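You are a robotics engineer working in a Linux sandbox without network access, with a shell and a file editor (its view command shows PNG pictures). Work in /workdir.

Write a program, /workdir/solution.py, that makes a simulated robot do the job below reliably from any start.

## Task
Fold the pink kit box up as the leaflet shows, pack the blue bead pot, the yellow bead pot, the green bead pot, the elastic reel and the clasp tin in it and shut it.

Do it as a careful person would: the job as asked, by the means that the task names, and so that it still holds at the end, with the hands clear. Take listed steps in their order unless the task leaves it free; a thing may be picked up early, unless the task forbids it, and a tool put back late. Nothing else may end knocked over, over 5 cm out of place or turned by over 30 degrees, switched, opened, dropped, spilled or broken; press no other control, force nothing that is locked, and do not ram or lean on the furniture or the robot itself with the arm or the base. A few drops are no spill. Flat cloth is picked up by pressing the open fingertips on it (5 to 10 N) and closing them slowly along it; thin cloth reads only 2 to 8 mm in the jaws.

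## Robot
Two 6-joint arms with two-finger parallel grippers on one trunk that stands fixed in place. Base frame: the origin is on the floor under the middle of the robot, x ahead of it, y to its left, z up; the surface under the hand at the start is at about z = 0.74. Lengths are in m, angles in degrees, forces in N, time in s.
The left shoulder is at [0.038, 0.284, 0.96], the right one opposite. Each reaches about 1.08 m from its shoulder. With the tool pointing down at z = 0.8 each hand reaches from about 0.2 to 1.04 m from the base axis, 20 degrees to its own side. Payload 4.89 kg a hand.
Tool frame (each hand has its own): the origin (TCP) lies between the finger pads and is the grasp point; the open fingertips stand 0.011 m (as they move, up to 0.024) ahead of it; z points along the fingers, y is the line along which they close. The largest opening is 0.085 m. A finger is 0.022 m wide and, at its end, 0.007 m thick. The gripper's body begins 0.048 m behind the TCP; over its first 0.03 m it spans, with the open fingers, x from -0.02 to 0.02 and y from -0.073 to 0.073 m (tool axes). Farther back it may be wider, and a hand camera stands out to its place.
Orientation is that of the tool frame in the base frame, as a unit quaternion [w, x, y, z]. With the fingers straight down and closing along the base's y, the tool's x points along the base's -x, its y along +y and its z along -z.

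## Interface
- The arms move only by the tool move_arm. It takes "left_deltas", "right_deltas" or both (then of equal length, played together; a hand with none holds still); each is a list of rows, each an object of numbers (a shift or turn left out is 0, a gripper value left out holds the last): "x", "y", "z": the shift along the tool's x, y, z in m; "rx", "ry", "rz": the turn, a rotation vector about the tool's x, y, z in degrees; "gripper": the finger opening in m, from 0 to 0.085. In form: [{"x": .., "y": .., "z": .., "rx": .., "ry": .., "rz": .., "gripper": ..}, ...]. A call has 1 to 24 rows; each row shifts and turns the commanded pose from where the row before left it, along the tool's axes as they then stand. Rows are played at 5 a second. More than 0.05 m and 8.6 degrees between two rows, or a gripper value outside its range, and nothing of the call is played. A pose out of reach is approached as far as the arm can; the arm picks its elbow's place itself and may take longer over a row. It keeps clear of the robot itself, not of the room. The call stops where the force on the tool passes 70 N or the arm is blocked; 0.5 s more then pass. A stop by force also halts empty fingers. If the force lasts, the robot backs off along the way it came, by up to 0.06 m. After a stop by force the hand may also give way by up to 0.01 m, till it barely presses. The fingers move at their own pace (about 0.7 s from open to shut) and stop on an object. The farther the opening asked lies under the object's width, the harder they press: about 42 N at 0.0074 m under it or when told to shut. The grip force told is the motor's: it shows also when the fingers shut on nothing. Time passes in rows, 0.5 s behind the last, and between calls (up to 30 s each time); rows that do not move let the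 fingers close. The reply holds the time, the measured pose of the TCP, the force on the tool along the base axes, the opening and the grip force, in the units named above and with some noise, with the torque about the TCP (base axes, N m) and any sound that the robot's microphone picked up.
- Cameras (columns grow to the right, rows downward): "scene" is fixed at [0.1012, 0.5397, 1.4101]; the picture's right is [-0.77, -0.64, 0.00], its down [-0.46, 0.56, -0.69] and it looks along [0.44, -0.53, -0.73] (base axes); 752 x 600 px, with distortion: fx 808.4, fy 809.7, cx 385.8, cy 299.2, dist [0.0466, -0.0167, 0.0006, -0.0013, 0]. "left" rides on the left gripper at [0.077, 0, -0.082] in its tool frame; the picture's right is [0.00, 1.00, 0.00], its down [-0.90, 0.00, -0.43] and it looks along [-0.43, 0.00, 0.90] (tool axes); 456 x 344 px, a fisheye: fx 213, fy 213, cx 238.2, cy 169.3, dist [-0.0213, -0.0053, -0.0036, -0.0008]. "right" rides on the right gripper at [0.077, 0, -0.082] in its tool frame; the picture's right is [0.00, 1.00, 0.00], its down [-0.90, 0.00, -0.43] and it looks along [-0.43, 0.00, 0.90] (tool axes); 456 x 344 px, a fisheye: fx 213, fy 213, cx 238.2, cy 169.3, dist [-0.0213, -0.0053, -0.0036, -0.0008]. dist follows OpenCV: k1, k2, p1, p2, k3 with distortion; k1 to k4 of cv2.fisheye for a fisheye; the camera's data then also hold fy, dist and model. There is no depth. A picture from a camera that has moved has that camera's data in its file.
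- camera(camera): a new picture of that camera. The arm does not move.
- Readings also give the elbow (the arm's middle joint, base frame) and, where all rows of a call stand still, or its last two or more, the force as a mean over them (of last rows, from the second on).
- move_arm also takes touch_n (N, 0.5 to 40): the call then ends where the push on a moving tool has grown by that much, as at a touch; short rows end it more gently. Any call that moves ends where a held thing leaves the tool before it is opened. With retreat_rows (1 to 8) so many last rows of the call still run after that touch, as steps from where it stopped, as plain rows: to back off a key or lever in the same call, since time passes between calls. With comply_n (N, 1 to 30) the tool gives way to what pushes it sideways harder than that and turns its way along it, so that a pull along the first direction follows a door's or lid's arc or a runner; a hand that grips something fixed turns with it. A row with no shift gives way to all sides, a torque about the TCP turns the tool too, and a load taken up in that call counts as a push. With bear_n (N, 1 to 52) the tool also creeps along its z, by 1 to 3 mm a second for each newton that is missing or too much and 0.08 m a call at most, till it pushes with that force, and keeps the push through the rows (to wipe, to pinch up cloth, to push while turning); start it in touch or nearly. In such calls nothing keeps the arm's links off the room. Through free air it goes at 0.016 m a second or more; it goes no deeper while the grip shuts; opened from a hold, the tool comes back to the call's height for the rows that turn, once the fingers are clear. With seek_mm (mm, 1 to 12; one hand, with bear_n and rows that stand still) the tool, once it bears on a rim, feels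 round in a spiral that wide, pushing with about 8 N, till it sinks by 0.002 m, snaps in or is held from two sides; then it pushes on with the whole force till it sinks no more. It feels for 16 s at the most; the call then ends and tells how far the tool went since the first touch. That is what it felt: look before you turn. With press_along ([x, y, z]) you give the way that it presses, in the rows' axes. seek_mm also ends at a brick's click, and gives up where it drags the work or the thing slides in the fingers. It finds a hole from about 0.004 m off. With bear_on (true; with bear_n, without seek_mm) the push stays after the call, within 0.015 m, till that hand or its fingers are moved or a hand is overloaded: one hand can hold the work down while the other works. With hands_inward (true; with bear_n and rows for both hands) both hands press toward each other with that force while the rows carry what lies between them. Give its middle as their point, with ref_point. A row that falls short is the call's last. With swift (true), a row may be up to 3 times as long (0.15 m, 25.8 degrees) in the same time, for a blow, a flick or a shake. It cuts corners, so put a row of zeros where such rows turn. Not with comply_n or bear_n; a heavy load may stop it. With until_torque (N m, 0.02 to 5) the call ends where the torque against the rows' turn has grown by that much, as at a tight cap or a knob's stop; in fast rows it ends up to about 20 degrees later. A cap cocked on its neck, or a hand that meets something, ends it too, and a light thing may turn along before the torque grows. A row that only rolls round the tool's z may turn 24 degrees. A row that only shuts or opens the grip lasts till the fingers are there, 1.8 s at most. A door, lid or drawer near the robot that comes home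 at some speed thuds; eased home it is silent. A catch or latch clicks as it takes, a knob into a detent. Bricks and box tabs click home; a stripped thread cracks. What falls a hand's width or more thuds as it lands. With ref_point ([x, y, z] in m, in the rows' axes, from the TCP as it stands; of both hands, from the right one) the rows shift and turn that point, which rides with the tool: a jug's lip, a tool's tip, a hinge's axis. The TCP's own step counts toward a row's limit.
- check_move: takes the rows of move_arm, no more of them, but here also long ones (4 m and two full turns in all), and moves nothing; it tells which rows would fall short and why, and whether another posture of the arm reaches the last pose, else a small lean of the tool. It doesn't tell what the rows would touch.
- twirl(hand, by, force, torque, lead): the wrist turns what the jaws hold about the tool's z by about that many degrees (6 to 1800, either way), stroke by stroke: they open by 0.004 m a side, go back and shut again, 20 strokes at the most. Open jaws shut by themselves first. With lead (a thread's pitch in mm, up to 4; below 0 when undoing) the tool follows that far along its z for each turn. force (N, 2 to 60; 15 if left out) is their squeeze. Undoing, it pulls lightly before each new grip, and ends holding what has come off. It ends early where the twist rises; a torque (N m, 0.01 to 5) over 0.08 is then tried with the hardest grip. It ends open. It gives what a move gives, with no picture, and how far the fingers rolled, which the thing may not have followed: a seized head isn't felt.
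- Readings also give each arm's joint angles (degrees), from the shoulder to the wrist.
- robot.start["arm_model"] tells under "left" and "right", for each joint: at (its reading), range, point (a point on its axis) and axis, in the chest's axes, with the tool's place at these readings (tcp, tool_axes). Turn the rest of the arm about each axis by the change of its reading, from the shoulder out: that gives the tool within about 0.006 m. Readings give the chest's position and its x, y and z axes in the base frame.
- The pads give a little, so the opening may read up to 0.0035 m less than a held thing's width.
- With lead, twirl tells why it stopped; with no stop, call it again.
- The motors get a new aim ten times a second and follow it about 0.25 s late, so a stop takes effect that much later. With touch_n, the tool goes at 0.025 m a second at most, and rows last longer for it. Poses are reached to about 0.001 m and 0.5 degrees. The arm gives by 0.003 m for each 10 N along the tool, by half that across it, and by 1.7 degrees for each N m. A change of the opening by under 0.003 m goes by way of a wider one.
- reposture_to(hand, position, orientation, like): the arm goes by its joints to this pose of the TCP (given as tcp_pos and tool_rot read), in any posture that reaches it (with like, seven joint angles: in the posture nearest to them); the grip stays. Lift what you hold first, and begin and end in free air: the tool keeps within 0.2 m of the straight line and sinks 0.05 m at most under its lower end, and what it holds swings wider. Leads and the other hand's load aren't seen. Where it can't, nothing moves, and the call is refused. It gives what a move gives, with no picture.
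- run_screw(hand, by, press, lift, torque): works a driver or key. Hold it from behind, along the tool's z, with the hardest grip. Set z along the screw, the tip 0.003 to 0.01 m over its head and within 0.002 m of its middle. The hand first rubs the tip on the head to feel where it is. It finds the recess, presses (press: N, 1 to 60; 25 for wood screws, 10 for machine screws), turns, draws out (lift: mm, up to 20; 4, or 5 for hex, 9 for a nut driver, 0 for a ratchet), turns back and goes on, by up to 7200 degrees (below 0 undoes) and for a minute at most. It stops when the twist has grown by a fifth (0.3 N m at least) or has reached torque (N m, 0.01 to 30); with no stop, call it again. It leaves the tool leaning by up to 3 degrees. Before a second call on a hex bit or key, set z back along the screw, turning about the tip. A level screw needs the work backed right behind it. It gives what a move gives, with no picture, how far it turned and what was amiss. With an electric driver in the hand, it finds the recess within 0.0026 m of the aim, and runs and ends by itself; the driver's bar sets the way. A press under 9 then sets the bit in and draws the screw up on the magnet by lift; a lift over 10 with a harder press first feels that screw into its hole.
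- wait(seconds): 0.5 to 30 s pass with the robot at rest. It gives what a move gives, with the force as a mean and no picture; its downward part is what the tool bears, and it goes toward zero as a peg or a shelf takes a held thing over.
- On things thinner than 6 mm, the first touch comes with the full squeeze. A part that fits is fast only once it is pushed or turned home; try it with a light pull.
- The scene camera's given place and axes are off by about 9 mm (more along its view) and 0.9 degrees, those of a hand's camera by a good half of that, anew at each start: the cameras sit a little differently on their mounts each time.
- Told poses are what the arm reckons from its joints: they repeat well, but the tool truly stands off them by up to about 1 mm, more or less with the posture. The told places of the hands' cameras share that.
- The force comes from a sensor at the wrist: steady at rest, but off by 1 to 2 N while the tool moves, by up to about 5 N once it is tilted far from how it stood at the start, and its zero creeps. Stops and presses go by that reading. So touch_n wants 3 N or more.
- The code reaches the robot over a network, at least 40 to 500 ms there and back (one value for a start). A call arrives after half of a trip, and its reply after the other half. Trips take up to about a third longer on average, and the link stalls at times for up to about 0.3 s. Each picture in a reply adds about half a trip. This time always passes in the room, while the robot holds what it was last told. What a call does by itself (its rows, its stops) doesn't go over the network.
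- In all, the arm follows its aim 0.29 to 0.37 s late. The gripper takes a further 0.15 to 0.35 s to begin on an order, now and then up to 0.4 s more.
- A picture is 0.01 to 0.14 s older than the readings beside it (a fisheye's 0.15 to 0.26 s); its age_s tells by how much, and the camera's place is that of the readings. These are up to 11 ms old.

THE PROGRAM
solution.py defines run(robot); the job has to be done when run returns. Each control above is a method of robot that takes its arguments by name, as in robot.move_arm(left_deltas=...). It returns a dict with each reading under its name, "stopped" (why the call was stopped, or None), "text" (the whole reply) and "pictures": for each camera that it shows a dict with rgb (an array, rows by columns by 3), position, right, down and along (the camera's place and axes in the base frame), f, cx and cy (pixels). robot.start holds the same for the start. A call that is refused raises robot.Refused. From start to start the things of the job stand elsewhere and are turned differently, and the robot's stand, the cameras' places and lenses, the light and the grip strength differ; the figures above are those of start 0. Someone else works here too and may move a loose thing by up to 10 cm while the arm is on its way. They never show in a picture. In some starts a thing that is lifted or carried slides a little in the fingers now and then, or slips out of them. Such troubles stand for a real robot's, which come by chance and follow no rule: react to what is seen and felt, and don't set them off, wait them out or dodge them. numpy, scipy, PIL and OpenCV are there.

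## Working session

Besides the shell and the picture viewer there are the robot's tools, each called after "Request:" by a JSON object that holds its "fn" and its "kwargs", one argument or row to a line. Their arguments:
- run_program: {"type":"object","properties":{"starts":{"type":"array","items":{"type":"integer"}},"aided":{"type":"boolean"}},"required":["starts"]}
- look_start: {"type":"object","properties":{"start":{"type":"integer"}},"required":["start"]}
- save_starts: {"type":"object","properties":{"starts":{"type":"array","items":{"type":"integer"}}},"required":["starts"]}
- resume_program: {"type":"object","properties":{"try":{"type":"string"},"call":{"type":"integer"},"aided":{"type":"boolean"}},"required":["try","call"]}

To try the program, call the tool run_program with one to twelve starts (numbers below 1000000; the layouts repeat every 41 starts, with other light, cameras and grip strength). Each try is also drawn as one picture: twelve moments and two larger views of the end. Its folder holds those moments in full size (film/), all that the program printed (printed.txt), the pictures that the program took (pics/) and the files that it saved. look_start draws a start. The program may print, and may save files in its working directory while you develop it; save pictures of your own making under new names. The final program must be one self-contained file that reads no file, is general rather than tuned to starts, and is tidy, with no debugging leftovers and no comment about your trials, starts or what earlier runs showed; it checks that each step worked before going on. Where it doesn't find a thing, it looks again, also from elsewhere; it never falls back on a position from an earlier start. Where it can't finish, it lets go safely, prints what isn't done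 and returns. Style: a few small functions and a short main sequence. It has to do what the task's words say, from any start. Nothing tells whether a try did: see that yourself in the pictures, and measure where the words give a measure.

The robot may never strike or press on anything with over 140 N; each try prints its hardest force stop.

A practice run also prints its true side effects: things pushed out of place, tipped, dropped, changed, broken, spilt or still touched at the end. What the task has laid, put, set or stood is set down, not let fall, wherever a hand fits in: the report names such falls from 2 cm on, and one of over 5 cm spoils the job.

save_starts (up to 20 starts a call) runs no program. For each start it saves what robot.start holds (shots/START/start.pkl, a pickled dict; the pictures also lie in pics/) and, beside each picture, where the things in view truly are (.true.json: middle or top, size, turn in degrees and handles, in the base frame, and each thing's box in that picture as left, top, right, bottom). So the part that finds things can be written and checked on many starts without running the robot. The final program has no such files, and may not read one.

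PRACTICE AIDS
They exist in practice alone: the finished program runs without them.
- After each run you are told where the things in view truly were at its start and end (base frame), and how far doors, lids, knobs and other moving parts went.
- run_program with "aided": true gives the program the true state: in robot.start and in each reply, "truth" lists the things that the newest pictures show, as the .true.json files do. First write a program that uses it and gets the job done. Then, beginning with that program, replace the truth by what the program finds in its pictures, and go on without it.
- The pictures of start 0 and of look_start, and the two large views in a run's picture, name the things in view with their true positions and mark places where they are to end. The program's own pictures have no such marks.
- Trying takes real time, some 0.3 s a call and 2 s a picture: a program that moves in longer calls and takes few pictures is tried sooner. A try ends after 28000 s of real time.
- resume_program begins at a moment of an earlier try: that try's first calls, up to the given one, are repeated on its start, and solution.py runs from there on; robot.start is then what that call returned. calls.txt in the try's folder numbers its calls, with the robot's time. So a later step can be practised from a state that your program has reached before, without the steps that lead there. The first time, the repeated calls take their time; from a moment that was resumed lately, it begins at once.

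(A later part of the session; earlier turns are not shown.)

Request:
{"fn": "run_program", "kwargs": {
  "starts": [47,50,52,53,54,58,59,63,82,85,86,97],
  "aided": true
}}

```text
start 47: the program ran to its end; ended at 711 s after 303 calls; force stops 0; side effects: none; picture: runs/068_start47/film.png
truly, at the start (base frame, m): pink kit box middle [0.572, 0.063, 0.741], turned 115.0 degrees; bead pot middle [0.853, 0.102, 0.748], turned -132.0 degrees; pink kit box inside top [0.57, 0.063, 0.743], turned 115.0 degrees; bead pot middle [0.833, 0.003, 0.748], turned 112.0 degrees; bead pot middle [0.674, -0.076, 0.748], turned -137.0 degrees; elastic reel middle [0.745, -0.131, 0.748], turned -18.0 degrees; clasp tin middle [0.609, -0.199, 0.748], turned 115.0 degrees; leaflet middle [0.818, -0.278, 0.873], turned -133.0 degrees; pink kit box right side middle [0.529, 0.156, 0.741], turned to -0.0 degrees (shut 90.0, open 0.0); pink kit box right front ear middle [0.627, 0.2, 0.741], turned to -0.0 degrees (shut 90.0, open 0.0); pink kit box right back ear middle [0.433, 0.111, 0.741], turned to 0.0 degrees (shut 90.0, open 0.0); pink kit box front wall middle [0.669, 0.108, 0.741], turned to -0.0 degrees (shut 90.0, open 0.0); pink kit box back wall middle [0.475, 0.019, 0.741], turned to -0.0 degrees (shut 90.0, open 0.0); pink kit box wall top middle [0.695, 0.12, 0.741], turned to -0.0 degrees (shut 90.0, open 0.0); pink kit box inner wall middle [0.72, 0.131, 0.741], turned to -0.0 degrees (shut 90.0, open 0.0); pink kit box left side middle [0.614, -0.029, 0.741], turned to -0.0 degrees (shut 90.0, open 0.0)
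truly, at the end (base frame, m): pink kit box middle [0.639, 0.089, 0.741], turned 128.0 degrees; pink kit box right side middle [0.592, 0.149, 0.767], turned to 89.7 degrees (shut 90.0, open 0.0); pink kit box right lid wing middle [0.592, 0.143, 0.771], turned to 91.8 degrees (shut 90.0, open 0.0)
truly, parts that move: pink kit box right side turns from 90 (shut) to 0 (open) degrees: -0 at the start, -0 to 146.7 on the way, 89.7 at the end; pink kit box right front ear turns from 90 (shut) to 0 (open) degrees: -0 at the start, -27.9 to 169.1 on the way, 89.6 at the end; pink kit box right back ear turns from 90 (shut) to 0 (open) degrees: 0 at the start, -27.9 to 166.5 on the way, 86.8 at the end; pink kit box front wall turns from 90 (shut) to 0 (open) degrees: -0 at the start, -0.1 to 90.4 on the way, 89.5 at the end; pink kit box back wall turns from 90 (shut) to 0 (open) degrees: -0 at the start, -0.1 to 33 on the way, 32.9 at the end; pink kit box wall top turns from 90 (shut) to 0 (open) degrees: -0 at the start, -0 to 97.3 on the way, 82.5 at the end; pink kit box inner wall turns from 90 (shut) to 0 (open) degrees: -0 at the start, -0 to 99.6 on the way, 96.6 at the end; pink kit box left side turns from 90 (shut) to 0 (open) degrees: -0 at the start, -0 to 146.8 on the way, 89.7 at the end
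The box is packed and shut.

start 50: the program ran to its end; ended at 762 s after 311 calls; force stops 0; side effects: none; picture: runs/068_start50/film.png
truly, at the start (base frame, m): pink kit box middle [0.391, 0.028, 0.741], turned 167.0 degrees; bead pot middle [0.547, 0.253, 0.748], turned 83.0 degrees; pink kit box inside top [0.391, 0.026, 0.743], turned 167.0 degrees; bead pot middle [0.548, 0.179, 0.748], turned 14.0 degrees; bead pot middle [0.608, 0.097, 0.748], turned 28.0 degrees; elastic reel middle [0.603, -0.065, 0.748], turned -123.0 degrees; clasp tin middle [0.571, -0.186, 0.748], turned -114.0 degrees; pink kit box left back ear middle [0.467, -0.098, 0.741], turned to 0.0 degrees (shut 90.0, open 0.0); pink kit box left lid wing middle [0.434, -0.199, 0.741], turned to 0.0 degrees (shut 90.0, open 0.0); pink kit box left side middle [0.491, 0.005, 0.741], turned to -0.0 degrees (shut 90.0, open 0.0); pink kit box inner wall middle [0.427, 0.187, 0.741], turned to -0.0 degrees (shut 90.0, open 0.0); pink kit box left front ear middle [0.514, 0.11, 0.741], turned to -0.0 degrees (shut 90.0, open 0.0); pink kit box wall top middle [0.421, 0.16, 0.741], turned to -0.0 degrees (shut 90.0, open 0.0); pink kit box front wall middle [0.415, 0.132, 0.741], turned to -0.0 degrees (shut 90.0, open 0.0); leaflet middle [0.765, 0.143, 0.873], turned -86.0 degrees; pink kit box back wall middle [0.368, -0.076, 0.741], turned to -0.0 degrees (shut 90.0, open 0.0)
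truly, at the end (base frame, m): pink kit box middle [0.406, 0.222, 0.741], turned 177.0 degrees; pink kit box inside top [0.406, 0.221, 0.743], turned 177.0 degrees; pink kit box wall top middle [0.41, 0.301, 0.792], turned to 82.2 degrees (shut 90.0, open 0.0); orange t-shirt middle [0.487, 0.474, 0.77], its own corners (two of the hem, then the upper outer ends) [[0.505, 0.467, 0.745], [0.471, 0.525, 0.745], [0.449, 0.561, 0.749], [0.553, 0.401, 0.745]], the middle of its top edge [0.487, 0.589, 0.745], 24% lying open; pink kit box front wall middle [0.41, 0.304, 0.767], turned to 89.5 degrees (shut 90.0, open 0.0); pink kit box lid flap middle [0.41, 0.293, 0.771], turned to 87.1 degrees (shut 90.0, open 0.0); pink kit box inner wall middle [0.41, 0.297, 0.768], turned to 96.9 degrees (shut 90.0, open 0.0); grey basket middle [0.48, 0.49, 0.76], turned -90.0 degrees; pink kit box lid middle [0.405, 0.215, 0.791], turned to 92.6 degrees (shut 90.0, open 0.0); pink kit box right lid wing middle [0.334, 0.223, 0.772], turned to 90.0 degrees (shut 90.0, open 0.0); pink kit box right side middle [0.329, 0.227, 0.767], turned to 89.7 degrees (shut 90.0, open 0.0); pink kit box left side middle [0.482, 0.218, 0.767], turned to 89.7 degrees (shut 90.0, open 0.0); pink kit box back wall middle [0.401, 0.14, 0.767], turned to 87.5 degrees (shut 90.0, open 0.0)
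truly, parts that move: pink kit box left back ear turns from 90 (shut) to 0 (open) degrees: 0 at the start, -33.9 to 166.9 on the way, 89.4 at the end; pink kit box left lid wing turns from 90 (shut) to 0 (open) degrees: 0 at the start, 0 to 152.8 on the way, 91.3 at the end; pink kit box left side turns from 90 (shut) to 0 (open) degrees: -0 at the start, -0 to 148.1 on the way, 89.7 at the end; pink kit box inner wall turns from 90 (shut) to 0 (open) degrees: -0 at the start, -0 to 99.7 on the way, 96.9 at the end; pink kit box left front ear turns from 90 (shut) to 0 (open) degrees: -0 at the start, -33.9 to 169.4 on the way, 89.6 at the end; pink kit box wall top turns from 90 (shut) to 0 (open) degrees: -0 at the start, -0 to 96.9 on the way, 82.2 at the end; pink kit box front wall turns from 90 (shut) to 0 (open) degrees: -0 at the start, -0.2 to 90.4 on the way, 89.5 at the end; pink kit box back wall turns from 90 (shut) to 0 (open) degrees: -0 at the start, -0.2 to 87.5 on the way, 87.5 at the end
The box is packed and shut.

start 52: the program ran to its end; ended at 823 s after 321 calls; force stops 0; side effects: none; picture: runs/068_start52/film.png
truly, at the start (base frame, m): pink kit box middle [0.482, -0.079, 0.741], turned 149.0 degrees; bead pot middle [0.582, 0.177, 0.748], turned -48.0 degrees; pink kit box inside top [0.482, -0.081, 0.743], turned 149.0 degrees; bead pot middle [0.688, 0.03, 0.748], turned 24.0 degrees; bead pot middle [0.692, -0.04, 0.748], turned -90.0 degrees; elastic reel middle [0.685, -0.095, 0.748], turned -85.0 degrees; clasp tin middle [0.675, -0.165, 0.748], turned -116.0 degrees; pink kit box inner wall middle [0.565, 0.061, 0.741], turned to -0.0 degrees (shut 90.0, open 0.0); orange t-shirt middle [0.587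, 0.374, 0.77], its own corners (two of the hem, then the upper outer ends) [[0.605, 0.366, 0.745], [0.571, 0.425, 0.745], [0.549, 0.461, 0.749], [0.653, 0.301, 0.745]], the middle of its top edge [0.587, 0.489, 0.745], 24% lying open; pink kit box right front ear middle [0.45, 0.065, 0.741], turned to -0.0 degrees (shut 90.0, open 0.0); pink kit box left back ear middle [0.516, -0.222, 0.741], turned to 0.0 degrees (shut 90.0, open 0.0); pink kit box wall top middle [0.551, 0.037, 0.741], turned to -0.0 degrees (shut 90.0, open 0.0); pink kit box left side middle [0.57, -0.131, 0.741], turned to -0.0 degrees (shut 90.0, open 0.0); pink kit box front wall middle [0.537, 0.013, 0.741], turned to -0.0 degrees (shut 90.0, open 0.0); grey basket middle [0.58, 0.39, 0.76], turned -90.0 degrees; pink kit box left lid wing middle [0.453, -0.308, 0.741], turned to 0.0 degrees (shut 90.0, open 0.0)
truly, at the end (base frame, m): orange t-shirt middle [0.587, 0.374, 0.77], its own corners (two of the hem, then the upper outer ends) [[0.605, 0.366, 0.745], [0.571, 0.425, 0.745], [0.549, 0.461, 0.749], [0.653, 0.301, 0.745]], the middle of its top edge [0.587, 0.489, 0.745], 24% lying open; grey basket middle [0.58, 0.39, 0.76], turned -90.0 degrees; pink kit box back wall middle [0.514, -0.124, 0.767], turned to 87.4 degrees (shut 90.0, open 0.0)
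truly, parts that move: pink kit box inner wall turns from 90 (shut) to 0 (open) degrees: -0 at the start, -0 to 99.5 on the way, 96.5 at the end; pink kit box right front ear turns from 90 (shut) to 0 (open) degrees: -0 at the start, -35.6 to 164.3 on the way, 89.6 at the end; pink kit box left back ear turns from 90 (shut) to 0 (open) degrees: 0 at the start, -27.9 to 172 on the way, 89.4 at the end; pink kit box wall top turns from 90 (shut) to 0 (open) degrees: -0 at the start, -0 to 97.2 on the way, 82.6 at the end; pink kit box left side turns from 90 (shut) to 0 (open) degrees: -0 at the start, -0 to 146.4 on the way, 89.6 at the end; pink kit box front wall turns from 90 (shut) to 0 (open) degrees: -0 at the start, -0.2 to 90.5 on the way, 89.5 at the end; pink kit box left lid wing turns from 90 (shut) to 0 (open) degrees: 0 at the start, 0 to 149.5 on the way, 89.3 at the end; pink kit box lid turns from 90 (shut) to 0 (open) degrees: -0 at the start, -0.2 to 92.3 on the way, 92.3 at the end
The box is packed and shut.

start 53: the program ran to its end; ended at 686 s after 285 calls; force stops 0; side effects: none; picture: runs/068_start53/film.png
truly, at the start (base frame, m): pink kit box middle [0.408, 0.1, 0.741], turned 174.0 degrees; bead pot middle [0.606, 0.156, 0.748], turned -164.0 degrees; pink kit box inside top [0.408, 0.098, 0.743], turned 174.0 degrees; bead pot middle [0.633, 0.248, 0.748], turned 96.0 degrees; bead pot middle [0.555, -0.112, 0.748], turned -70.0 degrees; elastic reel middle [0.601, 0.052, 0.748], turned 165.0 degrees; clasp tin middle [0.657, -0.215, 0.748], turned 25.0 degrees; leaflet middle [0.774, 0.047, 0.873], turned -91.0 degrees; orange t-shirt middle [0.487, 0.424, 0.77], its own corners (two of the hem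, then the upper outer ends) [[0.505, 0.416, 0.745], [0.471, 0.475, 0.745], [0.449, 0.511, 0.749], [0.553, 0.351, 0.745]], the middle of its top edge [0.487, 0.539, 0.745], 24% lying open; pink kit box left lid wing middle [0.477, -0.12, 0.741], turned to 0.0 degrees (shut 90.0, open 0.0); grey basket middle [0.48, 0.44, 0.76], turned -90.0 degrees; pink kit box left back ear middle [0.498, -0.017, 0.741], turned to 0.0 degrees (shut 90.0, open 0.0); pink kit box left front ear middle [0.521, 0.196, 0.741], turned to -0.0 degrees (shut 90.0, open 0.0); pink kit box inner wall middle [0.426, 0.262, 0.741], turned to 0.0 degrees (shut 90.0, open 0.0); pink kit box wall top middle [0.423, 0.234, 0.741], turned to -0.0 degrees (shut 90.0, open 0.0); pink kit box lid flap middle [0.376, -0.204, 0.741], turned to 0.0 degrees (shut 90.0, open 0.0)
truly, at the end (base frame, m): pink kit box middle [0.397, 0.048, 0.741], turned 177.0 degrees; pink kit box inside top [0.397, 0.046, 0.743], turned 177.0 degrees; orange t-shirt middle [0.487, 0.424, 0.77], its own corners (two of the hem, then the upper outer ends) [[0.505, 0.416, 0.745], [0.471, 0.475, 0.745], [0.449, 0.511, 0.749], [0.553, 0.351, 0.745]], the middle of its top edge [0.487, 0.539, 0.745], 24% lying open; grey basket middle [0.48, 0.44, 0.76], turned -90.0 degrees; pink kit box wall top middle [0.402, 0.126, 0.792], turned to 82.0 degrees (shut 90.0, open 0.0); pink kit box front wall middle [0.402, 0.13, 0.767], turned to 89.5 degrees (shut 90.0, open 0.0); pink kit box inner wall middle [0.402, 0.123, 0.768], turned to 97.1 degrees (shut 90.0, open 0.0); pink kit box lid flap middle [0.401, 0.118, 0.772], turned to 87.3 degrees (shut 90.0, open 0.0)
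truly, parts that move: pink kit box left lid wing turns from 90 (shut) to 0 (open) degrees: 0 at the start, 0 to 154.8 on the way, 92.6 at the end; pink kit box left back ear turns from 90 (shut) to 0 (open) degrees: 0 at the start, -27.9 to 167.5 on the way, 89.4 at the end; pink kit box left front ear turns from 90 (shut) to 0 (open) degrees: -0 at the start, -27.9 to 165.7 on the way, 89.6 at the end; pink kit box inner wall turns from 90 (shut) to 0 (open) degrees: 0 at the start, 0 to 99.8 on the way, 97.1 at the end; pink kit box wall top turns from 90 (shut) to 0 (open) degrees: -0 at the start, -0 to 97.4 on the way, 82 at the end; pink kit box lid flap turns from 90 (shut) to 0 (open) degrees: 0 at the start, 0 to 142.3 on the way, 87.3 at the end; pink kit box front wall turns from 90 (shut) to 0 (open) degrees: -0 at the start, -0.1 to 90.5 on the way, 89.5 at the end; pink kit box lid turns from 90 (shut) to 0 (open) degrees: 0 at the start, -1.5 to 92.3 on the way, 92.3 at the end
The box is packed and shut.

start 54: the program ran to its end; ended at 745 s after 317 calls; force stops 0; side effects: none; picture: runs/068_start54/film.png
truly, at the start (base frame, m): pink kit box middle [0.337, 0.038, 0.741], turned 171.0 degrees; bead pot middle [0.458, 0.224, 0.748], turned 77.0 degrees; pink kit box inside top [0.336, 0.036, 0.743], turned 171.0 degrees; bead pot middle [0.48, -0.135, 0.748], turned -24.0 degrees; bead pot middle [0.554, 0.067, 0.748], turned 147.0 degrees; elastic reel middle [0.557, -0.056, 0.748], turned -85.0 degrees; clasp tin middle [0.512, -0.25, 0.748], turned -170.0 degrees; leaflet middle [0.703, 0.077, 0.873], turned -91.0 degrees; pink kit box left front ear middle [0.454, 0.128, 0.741], turned to -0.0 degrees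 (shut 90.0, open 0.0); pink kit box inner wall middle [0.362, 0.199, 0.741], turned to 0.0 degrees (shut 90.0, open 0.0); pink kit box wall top middle [0.358, 0.171, 0.741], turned to -0.0 degrees (shut 90.0, open 0.0); pink kit box left side middle [0.437, 0.022, 0.741], turned to -0.0 degrees (shut 90.0, open 0.0); pink kit box front wall middle [0.354, 0.143, 0.741], turned to -0.0 degrees (shut 90.0, open 0.0); orange t-shirt middle [0.437, 0.424, 0.77], its own corners (two of the hem, then the upper outer ends) [[0.455, 0.416, 0.745], [0.421, 0.475, 0.745], [0.399, 0.511, 0.749], [0.503, 0.351, 0.745]], the middle of its top edge [0.437, 0.539, 0.745], 24% lying open; grey basket middle [0.43, 0.44, 0.76], turned -90.0 degrees; pink kit box left lid wing middle [0.394, -0.186, 0.741], turned to 0.0 degrees (shut 90.0, open 0.0)
truly, at the end (base frame, m): pink kit box middle [0.391, 0.115, 0.741], turned 177.0 degrees; pink kit box inside top [0.39, 0.114, 0.743], turned 177.0 degrees; orange t-shirt middle [0.437, 0.424, 0.77], its own corners (two of the hem, then the upper outer ends) [[0.455, 0.416, 0.745], [0.421, 0.475, 0.745], [0.399, 0.511, 0.749], [0.503, 0.351, 0.745]], the middle of its top edge [0.437, 0.539, 0.745], 24% lying open; grey basket middle [0.43, 0.44, 0.76], turned -90.0 degrees; pink kit box wall top middle [0.394, 0.194, 0.792], turned to 82.1 degrees (shut 90.0, open 0.0); pink kit box front wall middle [0.394, 0.197, 0.767], turned to 89.5 degrees (shut 90.0, open 0.0); pink kit box inner wall middle [0.394, 0.19, 0.768], turned to 97.0 degrees (shut 90.0, open 0.0); pink kit box lid flap middle [0.394, 0.185, 0.771], turned to 87.2 degrees (shut 90.0, open 0.0); pink kit box lid middle [0.39, 0.108, 0.792], turned to 92.5 degrees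 (shut 90.0, open 0.0); pink kit box right lid wing middle [0.318, 0.115, 0.772], turned to 90.0 degrees (shut 90.0, open 0.0); pink kit box left lid wing middle [0.462, 0.108, 0.772], turned to 91.0 degrees (shut 90.0, open 0.0); pink kit box right side middle [0.314, 0.119, 0.767], turned to 89.8 degrees (shut 90.0, open 0.0); pink kit box left side middle [0.467, 0.112, 0.767], turned to 89.7 degrees (shut 90.0, open 0.0)
truly, parts that move: pink kit box left front ear turns from 90 (shut) to 0 (open) degrees: -0 at the start, -30.4 to 170.3 on the way, 89.6 at the end; pink kit box inner wall turns from 90 (shut) to 0 (open) degrees: 0 at the start, 0 to 102 on the way, 97 at the end; pink kit box wall top turns from 90 (shut) to 0 (open) degrees: -0 at the start, -0 to 97.5 on the way, 82.1 at the end; pink kit box left side turns from 90 (shut) to 0 (open) degrees: -0 at the start, -0 to 147.3 on the way, 89.7 at the end; pink kit box front wall turns from 90 (shut) to 0 (open) degrees: -0 at the start, -0.2 to 90.5 on the way, 89.5 at the end; pink kit box left lid wing turns from 90 (shut) to 0 (open) degrees: 0 at the start, 0 to 152.2 on the way, 91 at the end; pink kit box lid turns from 90 (shut) to 0 (open) degrees: 0 at the start, -1.3 to 92.5 on the way, 92.5 at the end; pink kit box left back ear turns from 90 (shut) to 0 (open) degrees: 0 at the start, -30.3 to 170.5 on the way, 89.4 at the end
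The box is packed and shut.

start 58: the program ran to its end; ended at 678 s after 295 calls; force stops 0; side effects: none; picture: runs/068_start58/film.png
truly, at the start (base frame, m): pink kit box middle [0.396, 0.089, 0.741], turned -175.0 degrees; bead pot middle [0.6, 0.239, 0.748], turned -57.0 degrees; pink kit box inside top [0.396, 0.087, 0.743], turned -175.0 degrees; bead pot middle [0.492, 0.298, 0.748], turned 101.0 degrees; bead pot middle [0.594, 0.046, 0.748], turned -47.0 degrees; elastic reel middle [0.592, -0.02, 0.748], turned -90.0 degrees; clasp tin middle [0.585, -0.101, 0.748], turned -64.0 degrees; pink kit box left lid wing middle [0.504, -0.115, 0.741], turned to 0.0 degrees (shut 90.0, open 0.0); pink kit box left front ear middle [0.489, 0.204, 0.741], turned to -0.0 degrees (shut 90.0, open 0.0); orange t-shirt middle [0.487, 0.474, 0.77], its own corners (two of the hem, then the upper outer ends) [[0.505, 0.467, 0.745], [0.471, 0.525, 0.745], [0.449, 0.561, 0.749], [0.553, 0.401, 0.745]], the middle of its top edge [0.487, 0.589, 0.745], 24% lying open; pink kit box lid flap middle [0.42, -0.216, 0.741], turned to 0.0 degrees (shut 90.0, open 0.0); pink kit box lid middle [0.412, -0.119, 0.741], turned to 0.0 degrees (shut 90.0, open 0.0); pink kit box left back ear middle [0.505, -0.009, 0.741], turned to 0.0 degrees (shut 90.0, open 0.0); grey basket middle [0.48, 0.49, 0.76], turned -90.0 degrees; pink kit box inner wall middle [0.383, 0.251, 0.741], turned to 0.0 degrees (shut 90.0, open 0.0); pink kit box wall top middle [0.385, 0.223, 0.741], turned to -0.0 degrees (shut 90.0, open 0.0)
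truly, at the end (base frame, m): pink kit box inside top [0.39, 0.049, 0.743], turned -172.0 degrees; orange t-shirt middle [0.487, 0.474, 0.77], its own corners (two of the hem, then the upper outer ends) [[0.505, 0.467, 0.745], [0.471, 0.525, 0.745], [0.449, 0.561, 0.749], [0.553, 0.401, 0.745]], the middle of its top edge [0.487, 0.589, 0.745], 24% lying open; grey basket middle [0.48, 0.49, 0.76], turned -90.0 degrees; pink kit box wall top middle [0.38, 0.129, 0.792], turned to 84.2 degrees (shut 90.0, open 0.0); pink kit box front wall middle [0.379, 0.132, 0.767], turned to 89.5 degrees (shut 90.0, open 0.0); pink kit box inner wall middle [0.38, 0.125, 0.767], turned to 94.9 degrees (shut 90.0, open 0.0); pink kit box lid flap middle [0.381, 0.12, 0.771], turned to 87.1 degrees (shut 90.0, open 0.0)
truly, parts that move: pink kit box left lid wing turns from 90 (shut) to 0 (open) degrees: 0 at the start, 0 to 152.8 on the way, 91.4 at the end; pink kit box left front ear turns from 90 (shut) to 0 (open) degrees: -0 at the start, -30.7 to 168.3 on the way, 89.6 at the end; pink kit box lid flap turns from 90 (shut) to 0 (open) degrees: 0 at the start, 0 to 144.1 on the way, 87.1 at the end; pink kit box lid turns from 90 (shut) to 0 (open) degrees: 0 at the start, -1.7 to 92.6 on the way, 92.6 at the end; pink kit box left back ear turns from 90 (shut) to 0 (open) degrees: 0 at the start, -30.7 to 167.9 on the way, 89.4 at the end; pink kit box inner wall turns from 90 (shut) to 0 (open) degrees: 0 at the start, 0 to 100 on the way, 94.9 at the end; pink kit box wall top turns from 90 (shut) to 0 (open) degrees: -0 at the start, -0 to 97.5 on the way, 84.2 at the end; pink kit box front wall turns from 90 (shut) to 0 (open) degrees: -0 at the start, -0.2 to 90.5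 on the way, 89.5 at the end
clasp tin packed: the clasp tin has slipped out
The box is packed and shut.

start 59: the program ran to its end; ended at 697 s after 301 calls; force stops 0; side effects: none; picture: runs/068_start59/film.png
truly, at the start (base frame, m): pink kit box middle [0.342, -0.01, 0.741], turned -173.0 degrees; bead pot middle [0.525, -0.236, 0.748], turned -165.0 degrees; pink kit box inside top [0.342, -0.011, 0.743], turned -173.0 degrees; bead pot middle [0.532, 0.145, 0.748], turned 112.0 degrees; bead pot middle [0.527, -0.065, 0.748], turned 3.0 degrees; elastic reel middle [0.531, 0.03, 0.748], turned -44.0 degrees; clasp tin middle [0.574, -0.308, 0.748], turned 70.0 degrees; leaflet middle [0.725, -0.032, 0.873], turned -80.0 degrees; pink kit box left front ear middle [0.429, 0.109, 0.741], turned to -0.0 degrees (shut 90.0, open 0.0); orange t-shirt middle [0.437, 0.374, 0.77], its own corners (two of the hem, then the upper outer ends) [[0.455, 0.366, 0.745], [0.421, 0.425, 0.745], [0.399, 0.461, 0.749], [0.503, 0.301, 0.745]], the middle of its top edge [0.437, 0.489, 0.745], 24% lying open; pink kit box left side middle [0.443, 0.003, 0.741], turned to -0.0 degrees (shut 90.0, open 0.0); grey basket middle [0.43, 0.39, 0.76], turned -90.0 degrees; pink kit box lid flap middle [0.379, -0.312, 0.741], turned to 0.0 degrees (shut 90.0, open 0.0); pink kit box inner wall middle [0.322, 0.152, 0.741], turned to 0.0 degrees (shut 90.0, open 0.0); pink kit box wall top middle [0.325, 0.125, 0.741], turned to -0.0 degrees (shut 90.0, open 0.0); pink kit box front wall middle [0.329, 0.096, 0.741], turned to -0.0 degrees (shut 90.0, open 0.0)
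truly, at the end (base frame, m): pink kit box inside top [0.394, 0.072, 0.743], turned 179.0 degrees; orange t-shirt middle [0.437, 0.374, 0.77], its own corners (two of the hem, then the upper outer ends) [[0.455, 0.366, 0.745], [0.421, 0.425, 0.745], [0.399, 0.461, 0.749], [0.503, 0.301, 0.745]], the middle of its top edge [0.437, 0.489, 0.745], 24% lying open; grey basket middle [0.43, 0.39, 0.76], turned -90.0 degrees; pink kit box wall top middle [0.395, 0.152, 0.792], turned to 82.1 degrees (shut 90.0, open 0.0); pink kit box front wall middle [0.395, 0.155, 0.767], turned to 89.5 degrees (shut 90.0, open 0.0); pink kit box inner wall middle [0.395, 0.148, 0.768], turned to 97.0 degrees (shut 90.0, open 0.0); pink kit box lid flap middle [0.395, 0.144, 0.77], turned to 87.0 degrees (shut 90.0, open 0.0); pink kit box lid middle [0.394, 0.066, 0.791], turned to 92.7 degrees (shut 90.0, open 0.0)
truly, parts that move: pink kit box left front ear turns from 90 (shut) to 0 (open) degrees: -0 at the start, -28 to 169.7 on the way, 89.6 at the end; pink kit box left side turns from 90 (shut) to 0 (open) degrees: -0 at the start, -0 to 146.8 on the way, 89.7 at the end; pink kit box lid flap turns from 90 (shut) to 0 (open) degrees: 0 at the start, 0 to 142.1 on the way, 87 at the end; pink kit box inner wall turns from 90 (shut) to 0 (open) degrees: 0 at the start, 0 to 100.1 on the way, 97 at the end; pink kit box wall top turns from 90 (shut) to 0 (open) degrees: -0 at the start, -0 to 96.2 on the way, 82.1 at the end; pink kit box front wall turns from 90 (shut) to 0 (open) degrees: -0 at the start, -0.2 to 90.5 on the way, 89.5 at the end; pink kit box lid turns from 90 (shut) to 0 (open) degrees: 0 at the start, 0 to 92.7 on the way, 92.7 at the end; pink kit box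 left lid wing turns from 90 (shut) to 0 (open) degrees: 0 at the start, 0 to 156 on the way, 93.3 at the end
The box is packed and shut.

start 63: the program ran to its end; ended at 730 s after 287 calls; force stops 0; side effects: none; picture: runs/068_start63/film.png
truly, at the start (base frame, m): pink kit box middle [0.368, -0.004, 0.741], turned -178.0 degrees; bead pot middle [0.528, 0.299, 0.748], turned -36.0 degrees; pink kit box inside top [0.368, -0.006, 0.743], turned -178.0 degrees; bead pot middle [0.491, 0.185, 0.748], turned -160.0 degrees; bead pot middle [0.569, 0.203, 0.748], turned 179.0 degrees; elastic reel middle [0.556, 0.07, 0.748], turned 133.0 degrees; clasp tin middle [0.586, -0.14, 0.748], turned 82.0 degrees; pink kit box left lid wing middle [0.467, -0.212, 0.741], turned to 0.0 degrees (shut 90.0, open 0.0); pink kit box left back ear middle [0.474, -0.107, 0.741], turned to 0.0 degrees (shut 90.0, open 0.0); leaflet middle [0.728, 0.132, 0.873], turned -86.0 degrees; orange t-shirt middle [0.437, 0.474, 0.77], its own corners (two of the hem, then the upper outer ends) [[0.455, 0.466, 0.745], [0.421, 0.525, 0.745], [0.399, 0.561, 0.749], [0.503, 0.401, 0.745]], the middle of its top edge [0.437, 0.589, 0.745], 24% lying open; grey basket middle [0.43, 0.49, 0.76], turned -90.0 degrees; pink kit box left front ear middle [0.466, 0.107, 0.741], turned to -0.0 degrees (shut 90.0, open 0.0); pink kit box left side middle [0.47, -0.001, 0.741], turned to -0.0 degrees (shut 90.0, open 0.0); pink kit box lid middle [0.376, -0.212, 0.741], turned to -0.0 degrees (shut 90.0, open 0.0); pink kit box inner wall middle [0.363, 0.159, 0.741], turned to -0.0 degrees (shut 90.0, open 0.0)
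truly, at the end (base frame, m): pink kit box middle [0.419, 0.04, 0.741], turned 179.0 degrees; orange t-shirt middle [0.437, 0.474, 0.77], its own corners (two of the hem, then the upper outer ends) [[0.455, 0.466, 0.745], [0.421, 0.525, 0.745], [0.399, 0.561, 0.749], [0.503, 0.401, 0.745]], the middle of its top edge [0.437, 0.589, 0.745], 24% lying open; grey basket middle [0.43, 0.49, 0.76], turned -90.0 degrees; pink kit box wall top middle [0.42, 0.119, 0.792], turned to 81.5 degrees (shut 90.0, open 0.0); pink kit box front wall middle [0.421, 0.122, 0.767], turned to 89.5 degrees (shut 90.0, open 0.0); pink kit box inner wall middle [0.42, 0.115, 0.768], turned to 97.6 degrees (shut 90.0, open 0.0); pink kit box lid flap middle [0.42, 0.11, 0.772], turned to 87.4 degrees (shut 90.0, open 0.0)
truly, parts that move: pink kit box left lid wing turns from 90 (shut) to 0 (open) degrees: 0 at the start, 0 to 151.2 on the way, 90.4 at the end; pink kit box left back ear turns from 90 (shut) to 0 (open) degrees: 0 at the start, -27.9 to 170 on the way, 89.4 at the end; pink kit box left front ear turns from 90 (shut) to 0 (open) degrees: -0 at the start, -27.9 to 168.9 on the way, 89.6 at the end; pink kit box left side turns from 90 (shut) to 0 (open) degrees: -0 at the start, -0 to 146.7 on the way, 89.7 at the end; pink kit box lid turns from 90 (shut) to 0 (open) degrees: -0 at the start, -1.2 to 92.3 on the way, 92.3 at the end; pink kit box inner wall turns from 90 (shut) to 0 (open) degrees: -0 at the start, -0 to 100.2 on the way, 97.6 at the end; pink kit box wall top turns from 90 (shut) to 0 (open) degrees: -0 at the start, -0 to 97.8 on the way, 81.5 at the end; pink kit box front wall turns from 90 (shut) to 0 (open) degrees: -0 at the start, -0.1 to 90.5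 on the way, 89.5 at the end
The box is packed and shut.

start 82: the program ran to its end; ended at 772 s after 341 calls; force stops 0; side effects: none; picture: runs/068_start82/film.png
truly, at the start (base frame, m): pink kit box middle [0.415, 0.101, 0.741], turned 146.0 degrees; bead pot middle [0.607, 0.204, 0.748], turned -14.0 degrees; pink kit box inside top [0.414, 0.1, 0.743], turned 146.0 degrees; bead pot middle [0.581, 0.005, 0.748], turned -115.0 degrees; bead pot middle [0.568, -0.076, 0.748], turned 145.0 degrees; elastic reel middle [0.49, -0.17, 0.748], turned -113.0 degrees; clasp tin middle [0.523, -0.245, 0.748], turned -84.0 degrees; pink kit box left front ear middle [0.559, 0.133, 0.741], turned to -0.0 degrees (shut 90.0, open 0.0); pink kit box inner wall middle [0.507, 0.236, 0.741], turned to 0.0 degrees (shut 90.0, open 0.0); pink kit box wall top middle [0.491, 0.213, 0.741], turned to -0.0 degrees (shut 90.0, open 0.0); leaflet middle [0.782, -0.011, 0.873], turned -100.0 degrees; pink kit box front wall middle [0.475, 0.19, 0.741], turned to -0.0 degrees (shut 90.0, open 0.0); pink kit box left side middle [0.499, 0.044, 0.741], turned to -0.0 degrees (shut 90.0, open 0.0); orange t-shirt middle [0.487, 0.424, 0.77], its own corners (two of the hem, then the upper outer ends) [[0.505, 0.416, 0.745], [0.471, 0.475, 0.745], [0.449, 0.511, 0.749], [0.553, 0.351, 0.745]], the middle of its top edge [0.487, 0.539, 0.745], 24% lying open; pink kit box right front ear middle [0.391, 0.247, 0.741], turned to -0.0 degrees (shut 90.0, open 0.0); grey basket middle [0.48, 0.44, 0.76], turned -90.0 degrees
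truly, at the end (base frame, m): pink kit box middle [0.487, 0.171, 0.741], turned 158.0 degrees; orange t-shirt middle [0.487, 0.424, 0.77], its own corners (two of the hem, then the upper outer ends) [[0.505, 0.416, 0.745], [0.471, 0.475, 0.745], [0.449, 0.511, 0.749], [0.553, 0.351, 0.745]], the middle of its top edge [0.487, 0.539, 0.745], 24% lying open; grey basket middle [0.48, 0.44, 0.76], turned -90.0 degrees; pink kit box wall top middle [0.516, 0.244, 0.792], turned to 82.6 degrees (shut 90.0, open 0.0); pink kit box front wall middle [0.518, 0.247, 0.767], turned to 89.5 degrees (shut 90.0, open 0.0); pink kit box lid flap middle [0.513, 0.236, 0.77], turned to 86.8 degrees (shut 90.0, open 0.0); pink kit box inner wall middle [0.515, 0.24, 0.768], turned to 96.5 degrees (shut 90.0, open 0.0); pink kit box right lid wing middle [0.42, 0.194, 0.772], turned to 91.7 degrees (shut 90.0, open 0.0); pink kit box right side middle [0.416, 0.199, 0.767], turned to 89.7 degrees (shut 90.0, open 0.0); pink kit box lid middle [0.485, 0.164, 0.791], turned to 92.9 degrees (shut 90.0, open 0.0); pink kit box left side middle [0.559, 0.142, 0.767], turned to 89.7 degrees (shut 90.0, open 0.0); pink kit box back wall middle [0.457, 0.094, 0.767], turned to 87.5 degrees (shut 90.0, open 0.0)
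truly, parts that move: pink kit box left front ear turns from 90 (shut) to 0 (open) degrees: -0 at the start, -32.4 to 167.3 on the way, 89.6 at the end; pink kit box inner wall turns from 90 (shut) to 0 (open) degrees: 0 at the start, 0 to 99.6 on the way, 96.5 at the end; pink kit box wall top turns from 90 (shut) to 0 (open) degrees: -0 at the start, -0 to 96.5 on the way, 82.6 at the end; pink kit box front wall turns from 90 (shut) to 0 (open) degrees: -0 at the start, -0.2 to 90.5 on the way, 89.5 at the end; pink kit box left side turns from 90 (shut) to 0 (open) degrees: -0 at the start, -0 to 147.8 on the way, 89.7 at the end; pink kit box right front ear turns from 90 (shut) to 0 (open) degrees: -0 at the start, -37.9 to 169.1 on the way, 89.6 at the end; pink kit box left lid wing turns from 90 (shut) to 0 (open) degrees: 0 at the start, 0 to 151.5 on the way, 90.5 at the end; pink kit box left back ear turns from 90 (shut) to 0 (open) degrees: 0 at the start, -32.4 to 169.3 on the way, 89.4 at the end
yellow bead pot packed: the yellow bead pot does not come down where it should
yellow bead pot packed: the yellow bead pot does not come down where it should
The box is packed and shut.

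start 85: the program ran to its end; ended at 737 s after 313 calls; force stops 0; side effects: none; picture: runs/068_start85/film.png
truly, at the start (base frame, m): pink kit box middle [0.574, 0.043, 0.741], turned 126.0 degrees; bead pot middle [0.834, 0.155, 0.748], turned -18.0 degrees; pink kit box inside top [0.572, 0.042, 0.743], turned 126.0 degrees; bead pot middle [0.817, 0.038, 0.748], turned -127.0 degrees; bead pot middle [0.743, -0.047, 0.748], turned -90.0 degrees; elastic reel middle [0.878, 0.07, 0.748], turned 51.0 degrees; clasp tin middle [0.607, -0.23, 0.748], turned -85.0 degrees; pink kit box left lid wing middle [0.455, -0.154, 0.741], turned to 0.0 degrees (shut 90.0, open 0.0); pink kit box left back ear middle [0.547, -0.101, 0.741], turned to 0.0 degrees (shut 90.0, open 0.0); pink kit box right front ear middle [0.602, 0.189, 0.741], turned to -0.0 degrees (shut 90.0, open 0.0); pink kit box lid middle [0.404, -0.078, 0.741], turned to -0.0 degrees (shut 90.0, open 0.0); pink kit box inner wall middle [0.706, 0.139, 0.741], turned to -0.0 degrees (shut 90.0, open 0.0); pink kit box back wall middle [0.487, -0.019, 0.741], turned to -0.0 degrees (shut 90.0, open 0.0); pink kit box wall top middle [0.684, 0.122, 0.741], turned to -0.0 degrees (shut 90.0, open 0.0); pink kit box left side middle [0.633, -0.039, 0.741], turned to -0.0 degrees (shut 90.0, open 0.0); pink kit box front wall middle [0.661, 0.106, 0.741], turned to -0.0 degrees (shut 90.0, open 0.0)
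truly, at the end (base frame, m): pink kit box middle [0.622, 0.084, 0.741], turned 121.0 degrees; pink kit box right side middle [0.582, 0.15, 0.767], turned to 89.7 degrees (shut 90.0, open 0.0); pink kit box right lid wing middle [0.581, 0.144, 0.771], turned to 90.0 degrees (shut 90.0, open 0.0)
truly, parts that move: pink kit box left lid wing turns from 90 (shut) to 0 (open) degrees: 0 at the start, 0 to 155.4 on the way, 92.7 at the end; pink kit box left back ear turns from 90 (shut) to 0 (open) degrees: 0 at the start, -31.5 to 167.7 on the way, 89.4 at the end; pink kit box right front ear turns from 90 (shut) to 0 (open) degrees: -0 at the start, -33.3 to 170 on the way, 89.6 at the end; pink kit box lid turns from 90 (shut) to 0 (open) degrees: -0 at the start, -0.2 to 93 on the way, 93 at the end; pink kit box inner wall turns from 90 (shut) to 0 (open) degrees: -0 at the start, -0 to 99.8 on the way, 96.8 at the end; pink kit box back wall turns from 90 (shut) to 0 (open) degrees: -0 at the start, -0.2 to 34.8 on the way, 34.7 at the end; pink kit box wall top turns from 90 (shut) to 0 (open) degrees: -0 at the start, -0 to 96.6 on the way, 82.3 at the end; pink kit box left side turns from 90 (shut) to 0 (open) degrees: -0 at the start, -0 to 147.6 on the way, 89.7 at the end
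left wing in: the left wing rests at 120 degrees
blue bead pot packed: the fingers missed the blue bead pot
The box is packed and shut.

start 86: the program ran to its end; ended at 744 s after 310 calls; force stops 0; side effects: none; picture: runs/068_start86/film.png
truly, at the start (base frame, m): pink kit box middle [0.616, 0.07, 0.741], turned 111.0 degrees; bead pot middle [0.941, 0.058, 0.748], turned -154.0 degrees; pink kit box inside top [0.615, 0.069, 0.743], turned 111.0 degrees; bead pot middle [0.794, -0.042, 0.748], turned -111.0 degrees; bead pot middle [0.734, -0.108, 0.748], turned 148.0 degrees; elastic reel middle [0.589, -0.137, 0.748], turned -143.0 degrees; clasp tin middle [0.58, -0.227, 0.748], turned -7.0 degrees; pink kit box right side middle [0.58, 0.164, 0.741], turned to -0.0 degrees (shut 90.0, open 0.0); pink kit box right back ear middle [0.481, 0.126, 0.741], turned to 0.0 degrees (shut 90.0, open 0.0); pink kit box back wall middle [0.517, 0.031, 0.741], turned to -0.0 degrees (shut 90.0, open 0.0); pink kit box right front ear middle [0.68, 0.203, 0.741], turned to -0.0 degrees (shut 90.0, open 0.0); pink kit box right lid wing middle [0.386, 0.079, 0.741], turned to 0.0 degrees (shut 90.0, open 0.0); pink kit box left lid wing middle [0.452, -0.092, 0.741], turned to 0.0 degrees (shut 90.0, open 0.0); pink kit box front wall middle [0.716, 0.108, 0.741], turned to -0.0 degrees (shut 90.0, open 0.0); pink kit box left back ear middle [0.554, -0.063, 0.741], turned to 0.0 degrees (shut 90.0, open 0.0); pink kit box lid middle [0.422, -0.005, 0.741], turned to -0.0 degrees (shut 90.0, open 0.0)
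truly, at the end (base frame, m): pink kit box middle [0.633, 0.082, 0.741], turned 119.0 degrees; pink kit box right lid wing middle [0.595, 0.143, 0.772], turned to 91.5 degrees (shut 90.0, open 0.0); pink kit box right side middle [0.596, 0.149, 0.767], turned to 89.7 degrees (shut 90.0, open 0.0)
truly, parts that move: pink kit box right side turns from 90 (shut) to 0 (open) degrees: -0 at the start, -0 to 146.6 on the way, 89.7 at the end; pink kit box right back ear turns from 90 (shut) to 0 (open) degrees: 0 at the start, -27.9 to 168.6 on the way, 88.5 at the end; pink kit box back wall turns from 90 (shut) to 0 (open) degrees: -0 at the start, -0.2 to 36.1 on the way, 36.1 at the end; pink kit box right front ear turns from 90 (shut) to 0 (open) degrees: -0 at the start, -27.9 to 169.5 on the way, 89.6 at the end; pink kit box right lid wing turns from 90 (shut) to 0 (open) degrees: 0 at the start, 0 to 153.1 on the way, 91.5 at the end; pink kit box left lid wing turns from 90 (shut) to 0 (open) degrees: 0 at the start, 0 to 151.5 on the way, 90.6 at the end; pink kit box front wall turns from 90 (shut) to 0 (open) degrees: -0 at the start, -0.1 to 90.5 on the way, 89.5 at the end; pink kit box left back ear turns from 90 (shut) to 0 (open) degrees: 0 at the start, -27.9 to 168.3 on the way, 89.4 at the end
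The box is packed and shut.

start 97: the program ran to its end; ended at 720 s after 300 calls; force stops 0; side effects: none; picture: runs/068_start97/film.png
truly, at the start (base frame, m): pink kit box middle [0.41, 0.131, 0.741], turned -170.0 degrees; bead pot middle [0.579, 0.194, 0.748], turned -147.0 degrees; pink kit box inside top [0.41, 0.129, 0.743], turned -170.0 degrees; bead pot middle [0.619, 0.126, 0.748], turned -122.0 degrees; bead pot middle [0.611, 0.057, 0.748], turned -142.0 degrees; elastic reel middle [0.62, -0.052, 0.748], turned 122.0 degrees; clasp tin middle [0.563, -0.2, 0.748], turned 106.0 degrees; pink kit box left lid wing middle [0.536, -0.061, 0.741], turned to 0.0 degrees (shut 90.0, open 0.0); pink kit box lid flap middle [0.463, -0.169, 0.741], turned to 0.0 degrees (shut 90.0, open 0.0); pink kit box lid middle [0.446, -0.074, 0.741], turned to 0.0 degrees (shut 90.0, open 0.0); pink kit box left back ear middle [0.528, 0.044, 0.741], turned to 0.0 degrees (shut 90.0, open 0.0); pink kit box right lid wing middle [0.356, -0.093, 0.741], turned to 0.0 degrees (shut 90.0, open 0.0); pink kit box back wall middle [0.428, 0.026, 0.741], turned to -0.0 degrees (shut 90.0, open 0.0); leaflet middle [0.784, 0.066, 0.873], turned -89.0 degrees; pink kit box left front ear middle [0.491, 0.254, 0.741], turned to -0.0 degrees (shut 90.0, open 0.0); orange t-shirt middle [0.487, 0.474, 0.77], its own corners (two of the hem, then the upper outer ends) [[0.505, 0.466, 0.745], [0.471, 0.525, 0.745], [0.449, 0.561, 0.749], [0.553, 0.401, 0.745]], the middle of its top edge [0.487, 0.589, 0.745], 24% lying open
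truly, at the end (base frame, m): pink kit box inside top [0.355, 0.065, 0.743], turned -163.0 degrees; orange t-shirt middle [0.487, 0.474, 0.77], its own corners (two of the hem, then the upper outer ends) [[0.505, 0.466, 0.745], [0.471, 0.525, 0.745], [0.449, 0.561, 0.749], [0.553, 0.401, 0.745]], the middle of its top edge [0.487, 0.589, 0.745], 24% lying open; grey basket middle [0.48, 0.49, 0.76], turned -90.0 degrees; pink kit box wall top middle [0.332, 0.142, 0.792], turned to 82.5 degrees (shut 90.0, open 0.0); pink kit box front wall middle [0.331, 0.145, 0.767], turned to 89.5 degrees (shut 90.0, open 0.0); pink kit box inner wall middle [0.333, 0.139, 0.768], turned to 96.6 degrees (shut 90.0, open 0.0); pink kit box lid flap middle [0.334, 0.134, 0.771], turned to 87.1 degrees (shut 90.0, open 0.0); pink kit box left side middle [0.428, 0.089, 0.767], turned to 89.8 degrees (shut 90.0, open 0.0)
truly, parts that move: pink kit box left lid wing turns from 90 (shut) to 0 (open) degrees: 0 at the start, 0 to 154.2 on the way, 92.2 at the end; pink kit box lid flap turns from 90 (shut) to 0 (open) degrees: 0 at the start, 0 to 143.3 on the way, 87.1 at the end; pink kit box lid turns from 90 (shut) to 0 (open) degrees: 0 at the start, -1.4 to 92.5 on the way, 92.5 at the end; pink kit box left back ear turns from 90 (shut) to 0 (open) degrees: 0 at the start, -40.5 to 167.4 on the way, 89.4 at the end; pink kit box right lid wing turns from 90 (shut) to 0 (open) degrees: 0 at the start, 0 to 149.9 on the way, 89.5 at the end; pink kit box back wall turns from 90 (shut) to 0 (open) degrees: -0 at the start, -0.1 to 36.4 on the way, 36.4 at the end; pink kit box left front ear turns from 90 (shut) to 0 (open) degrees: -0 at the start, -40.5 to 167.7 on the way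, 89.6 at the end; pink kit box inner wall turns from 90 (shut) to 0 (open) degrees: 0 at the start, 0 to 103.1 on the way, 96.6 at the end
The box is packed and shut.
```

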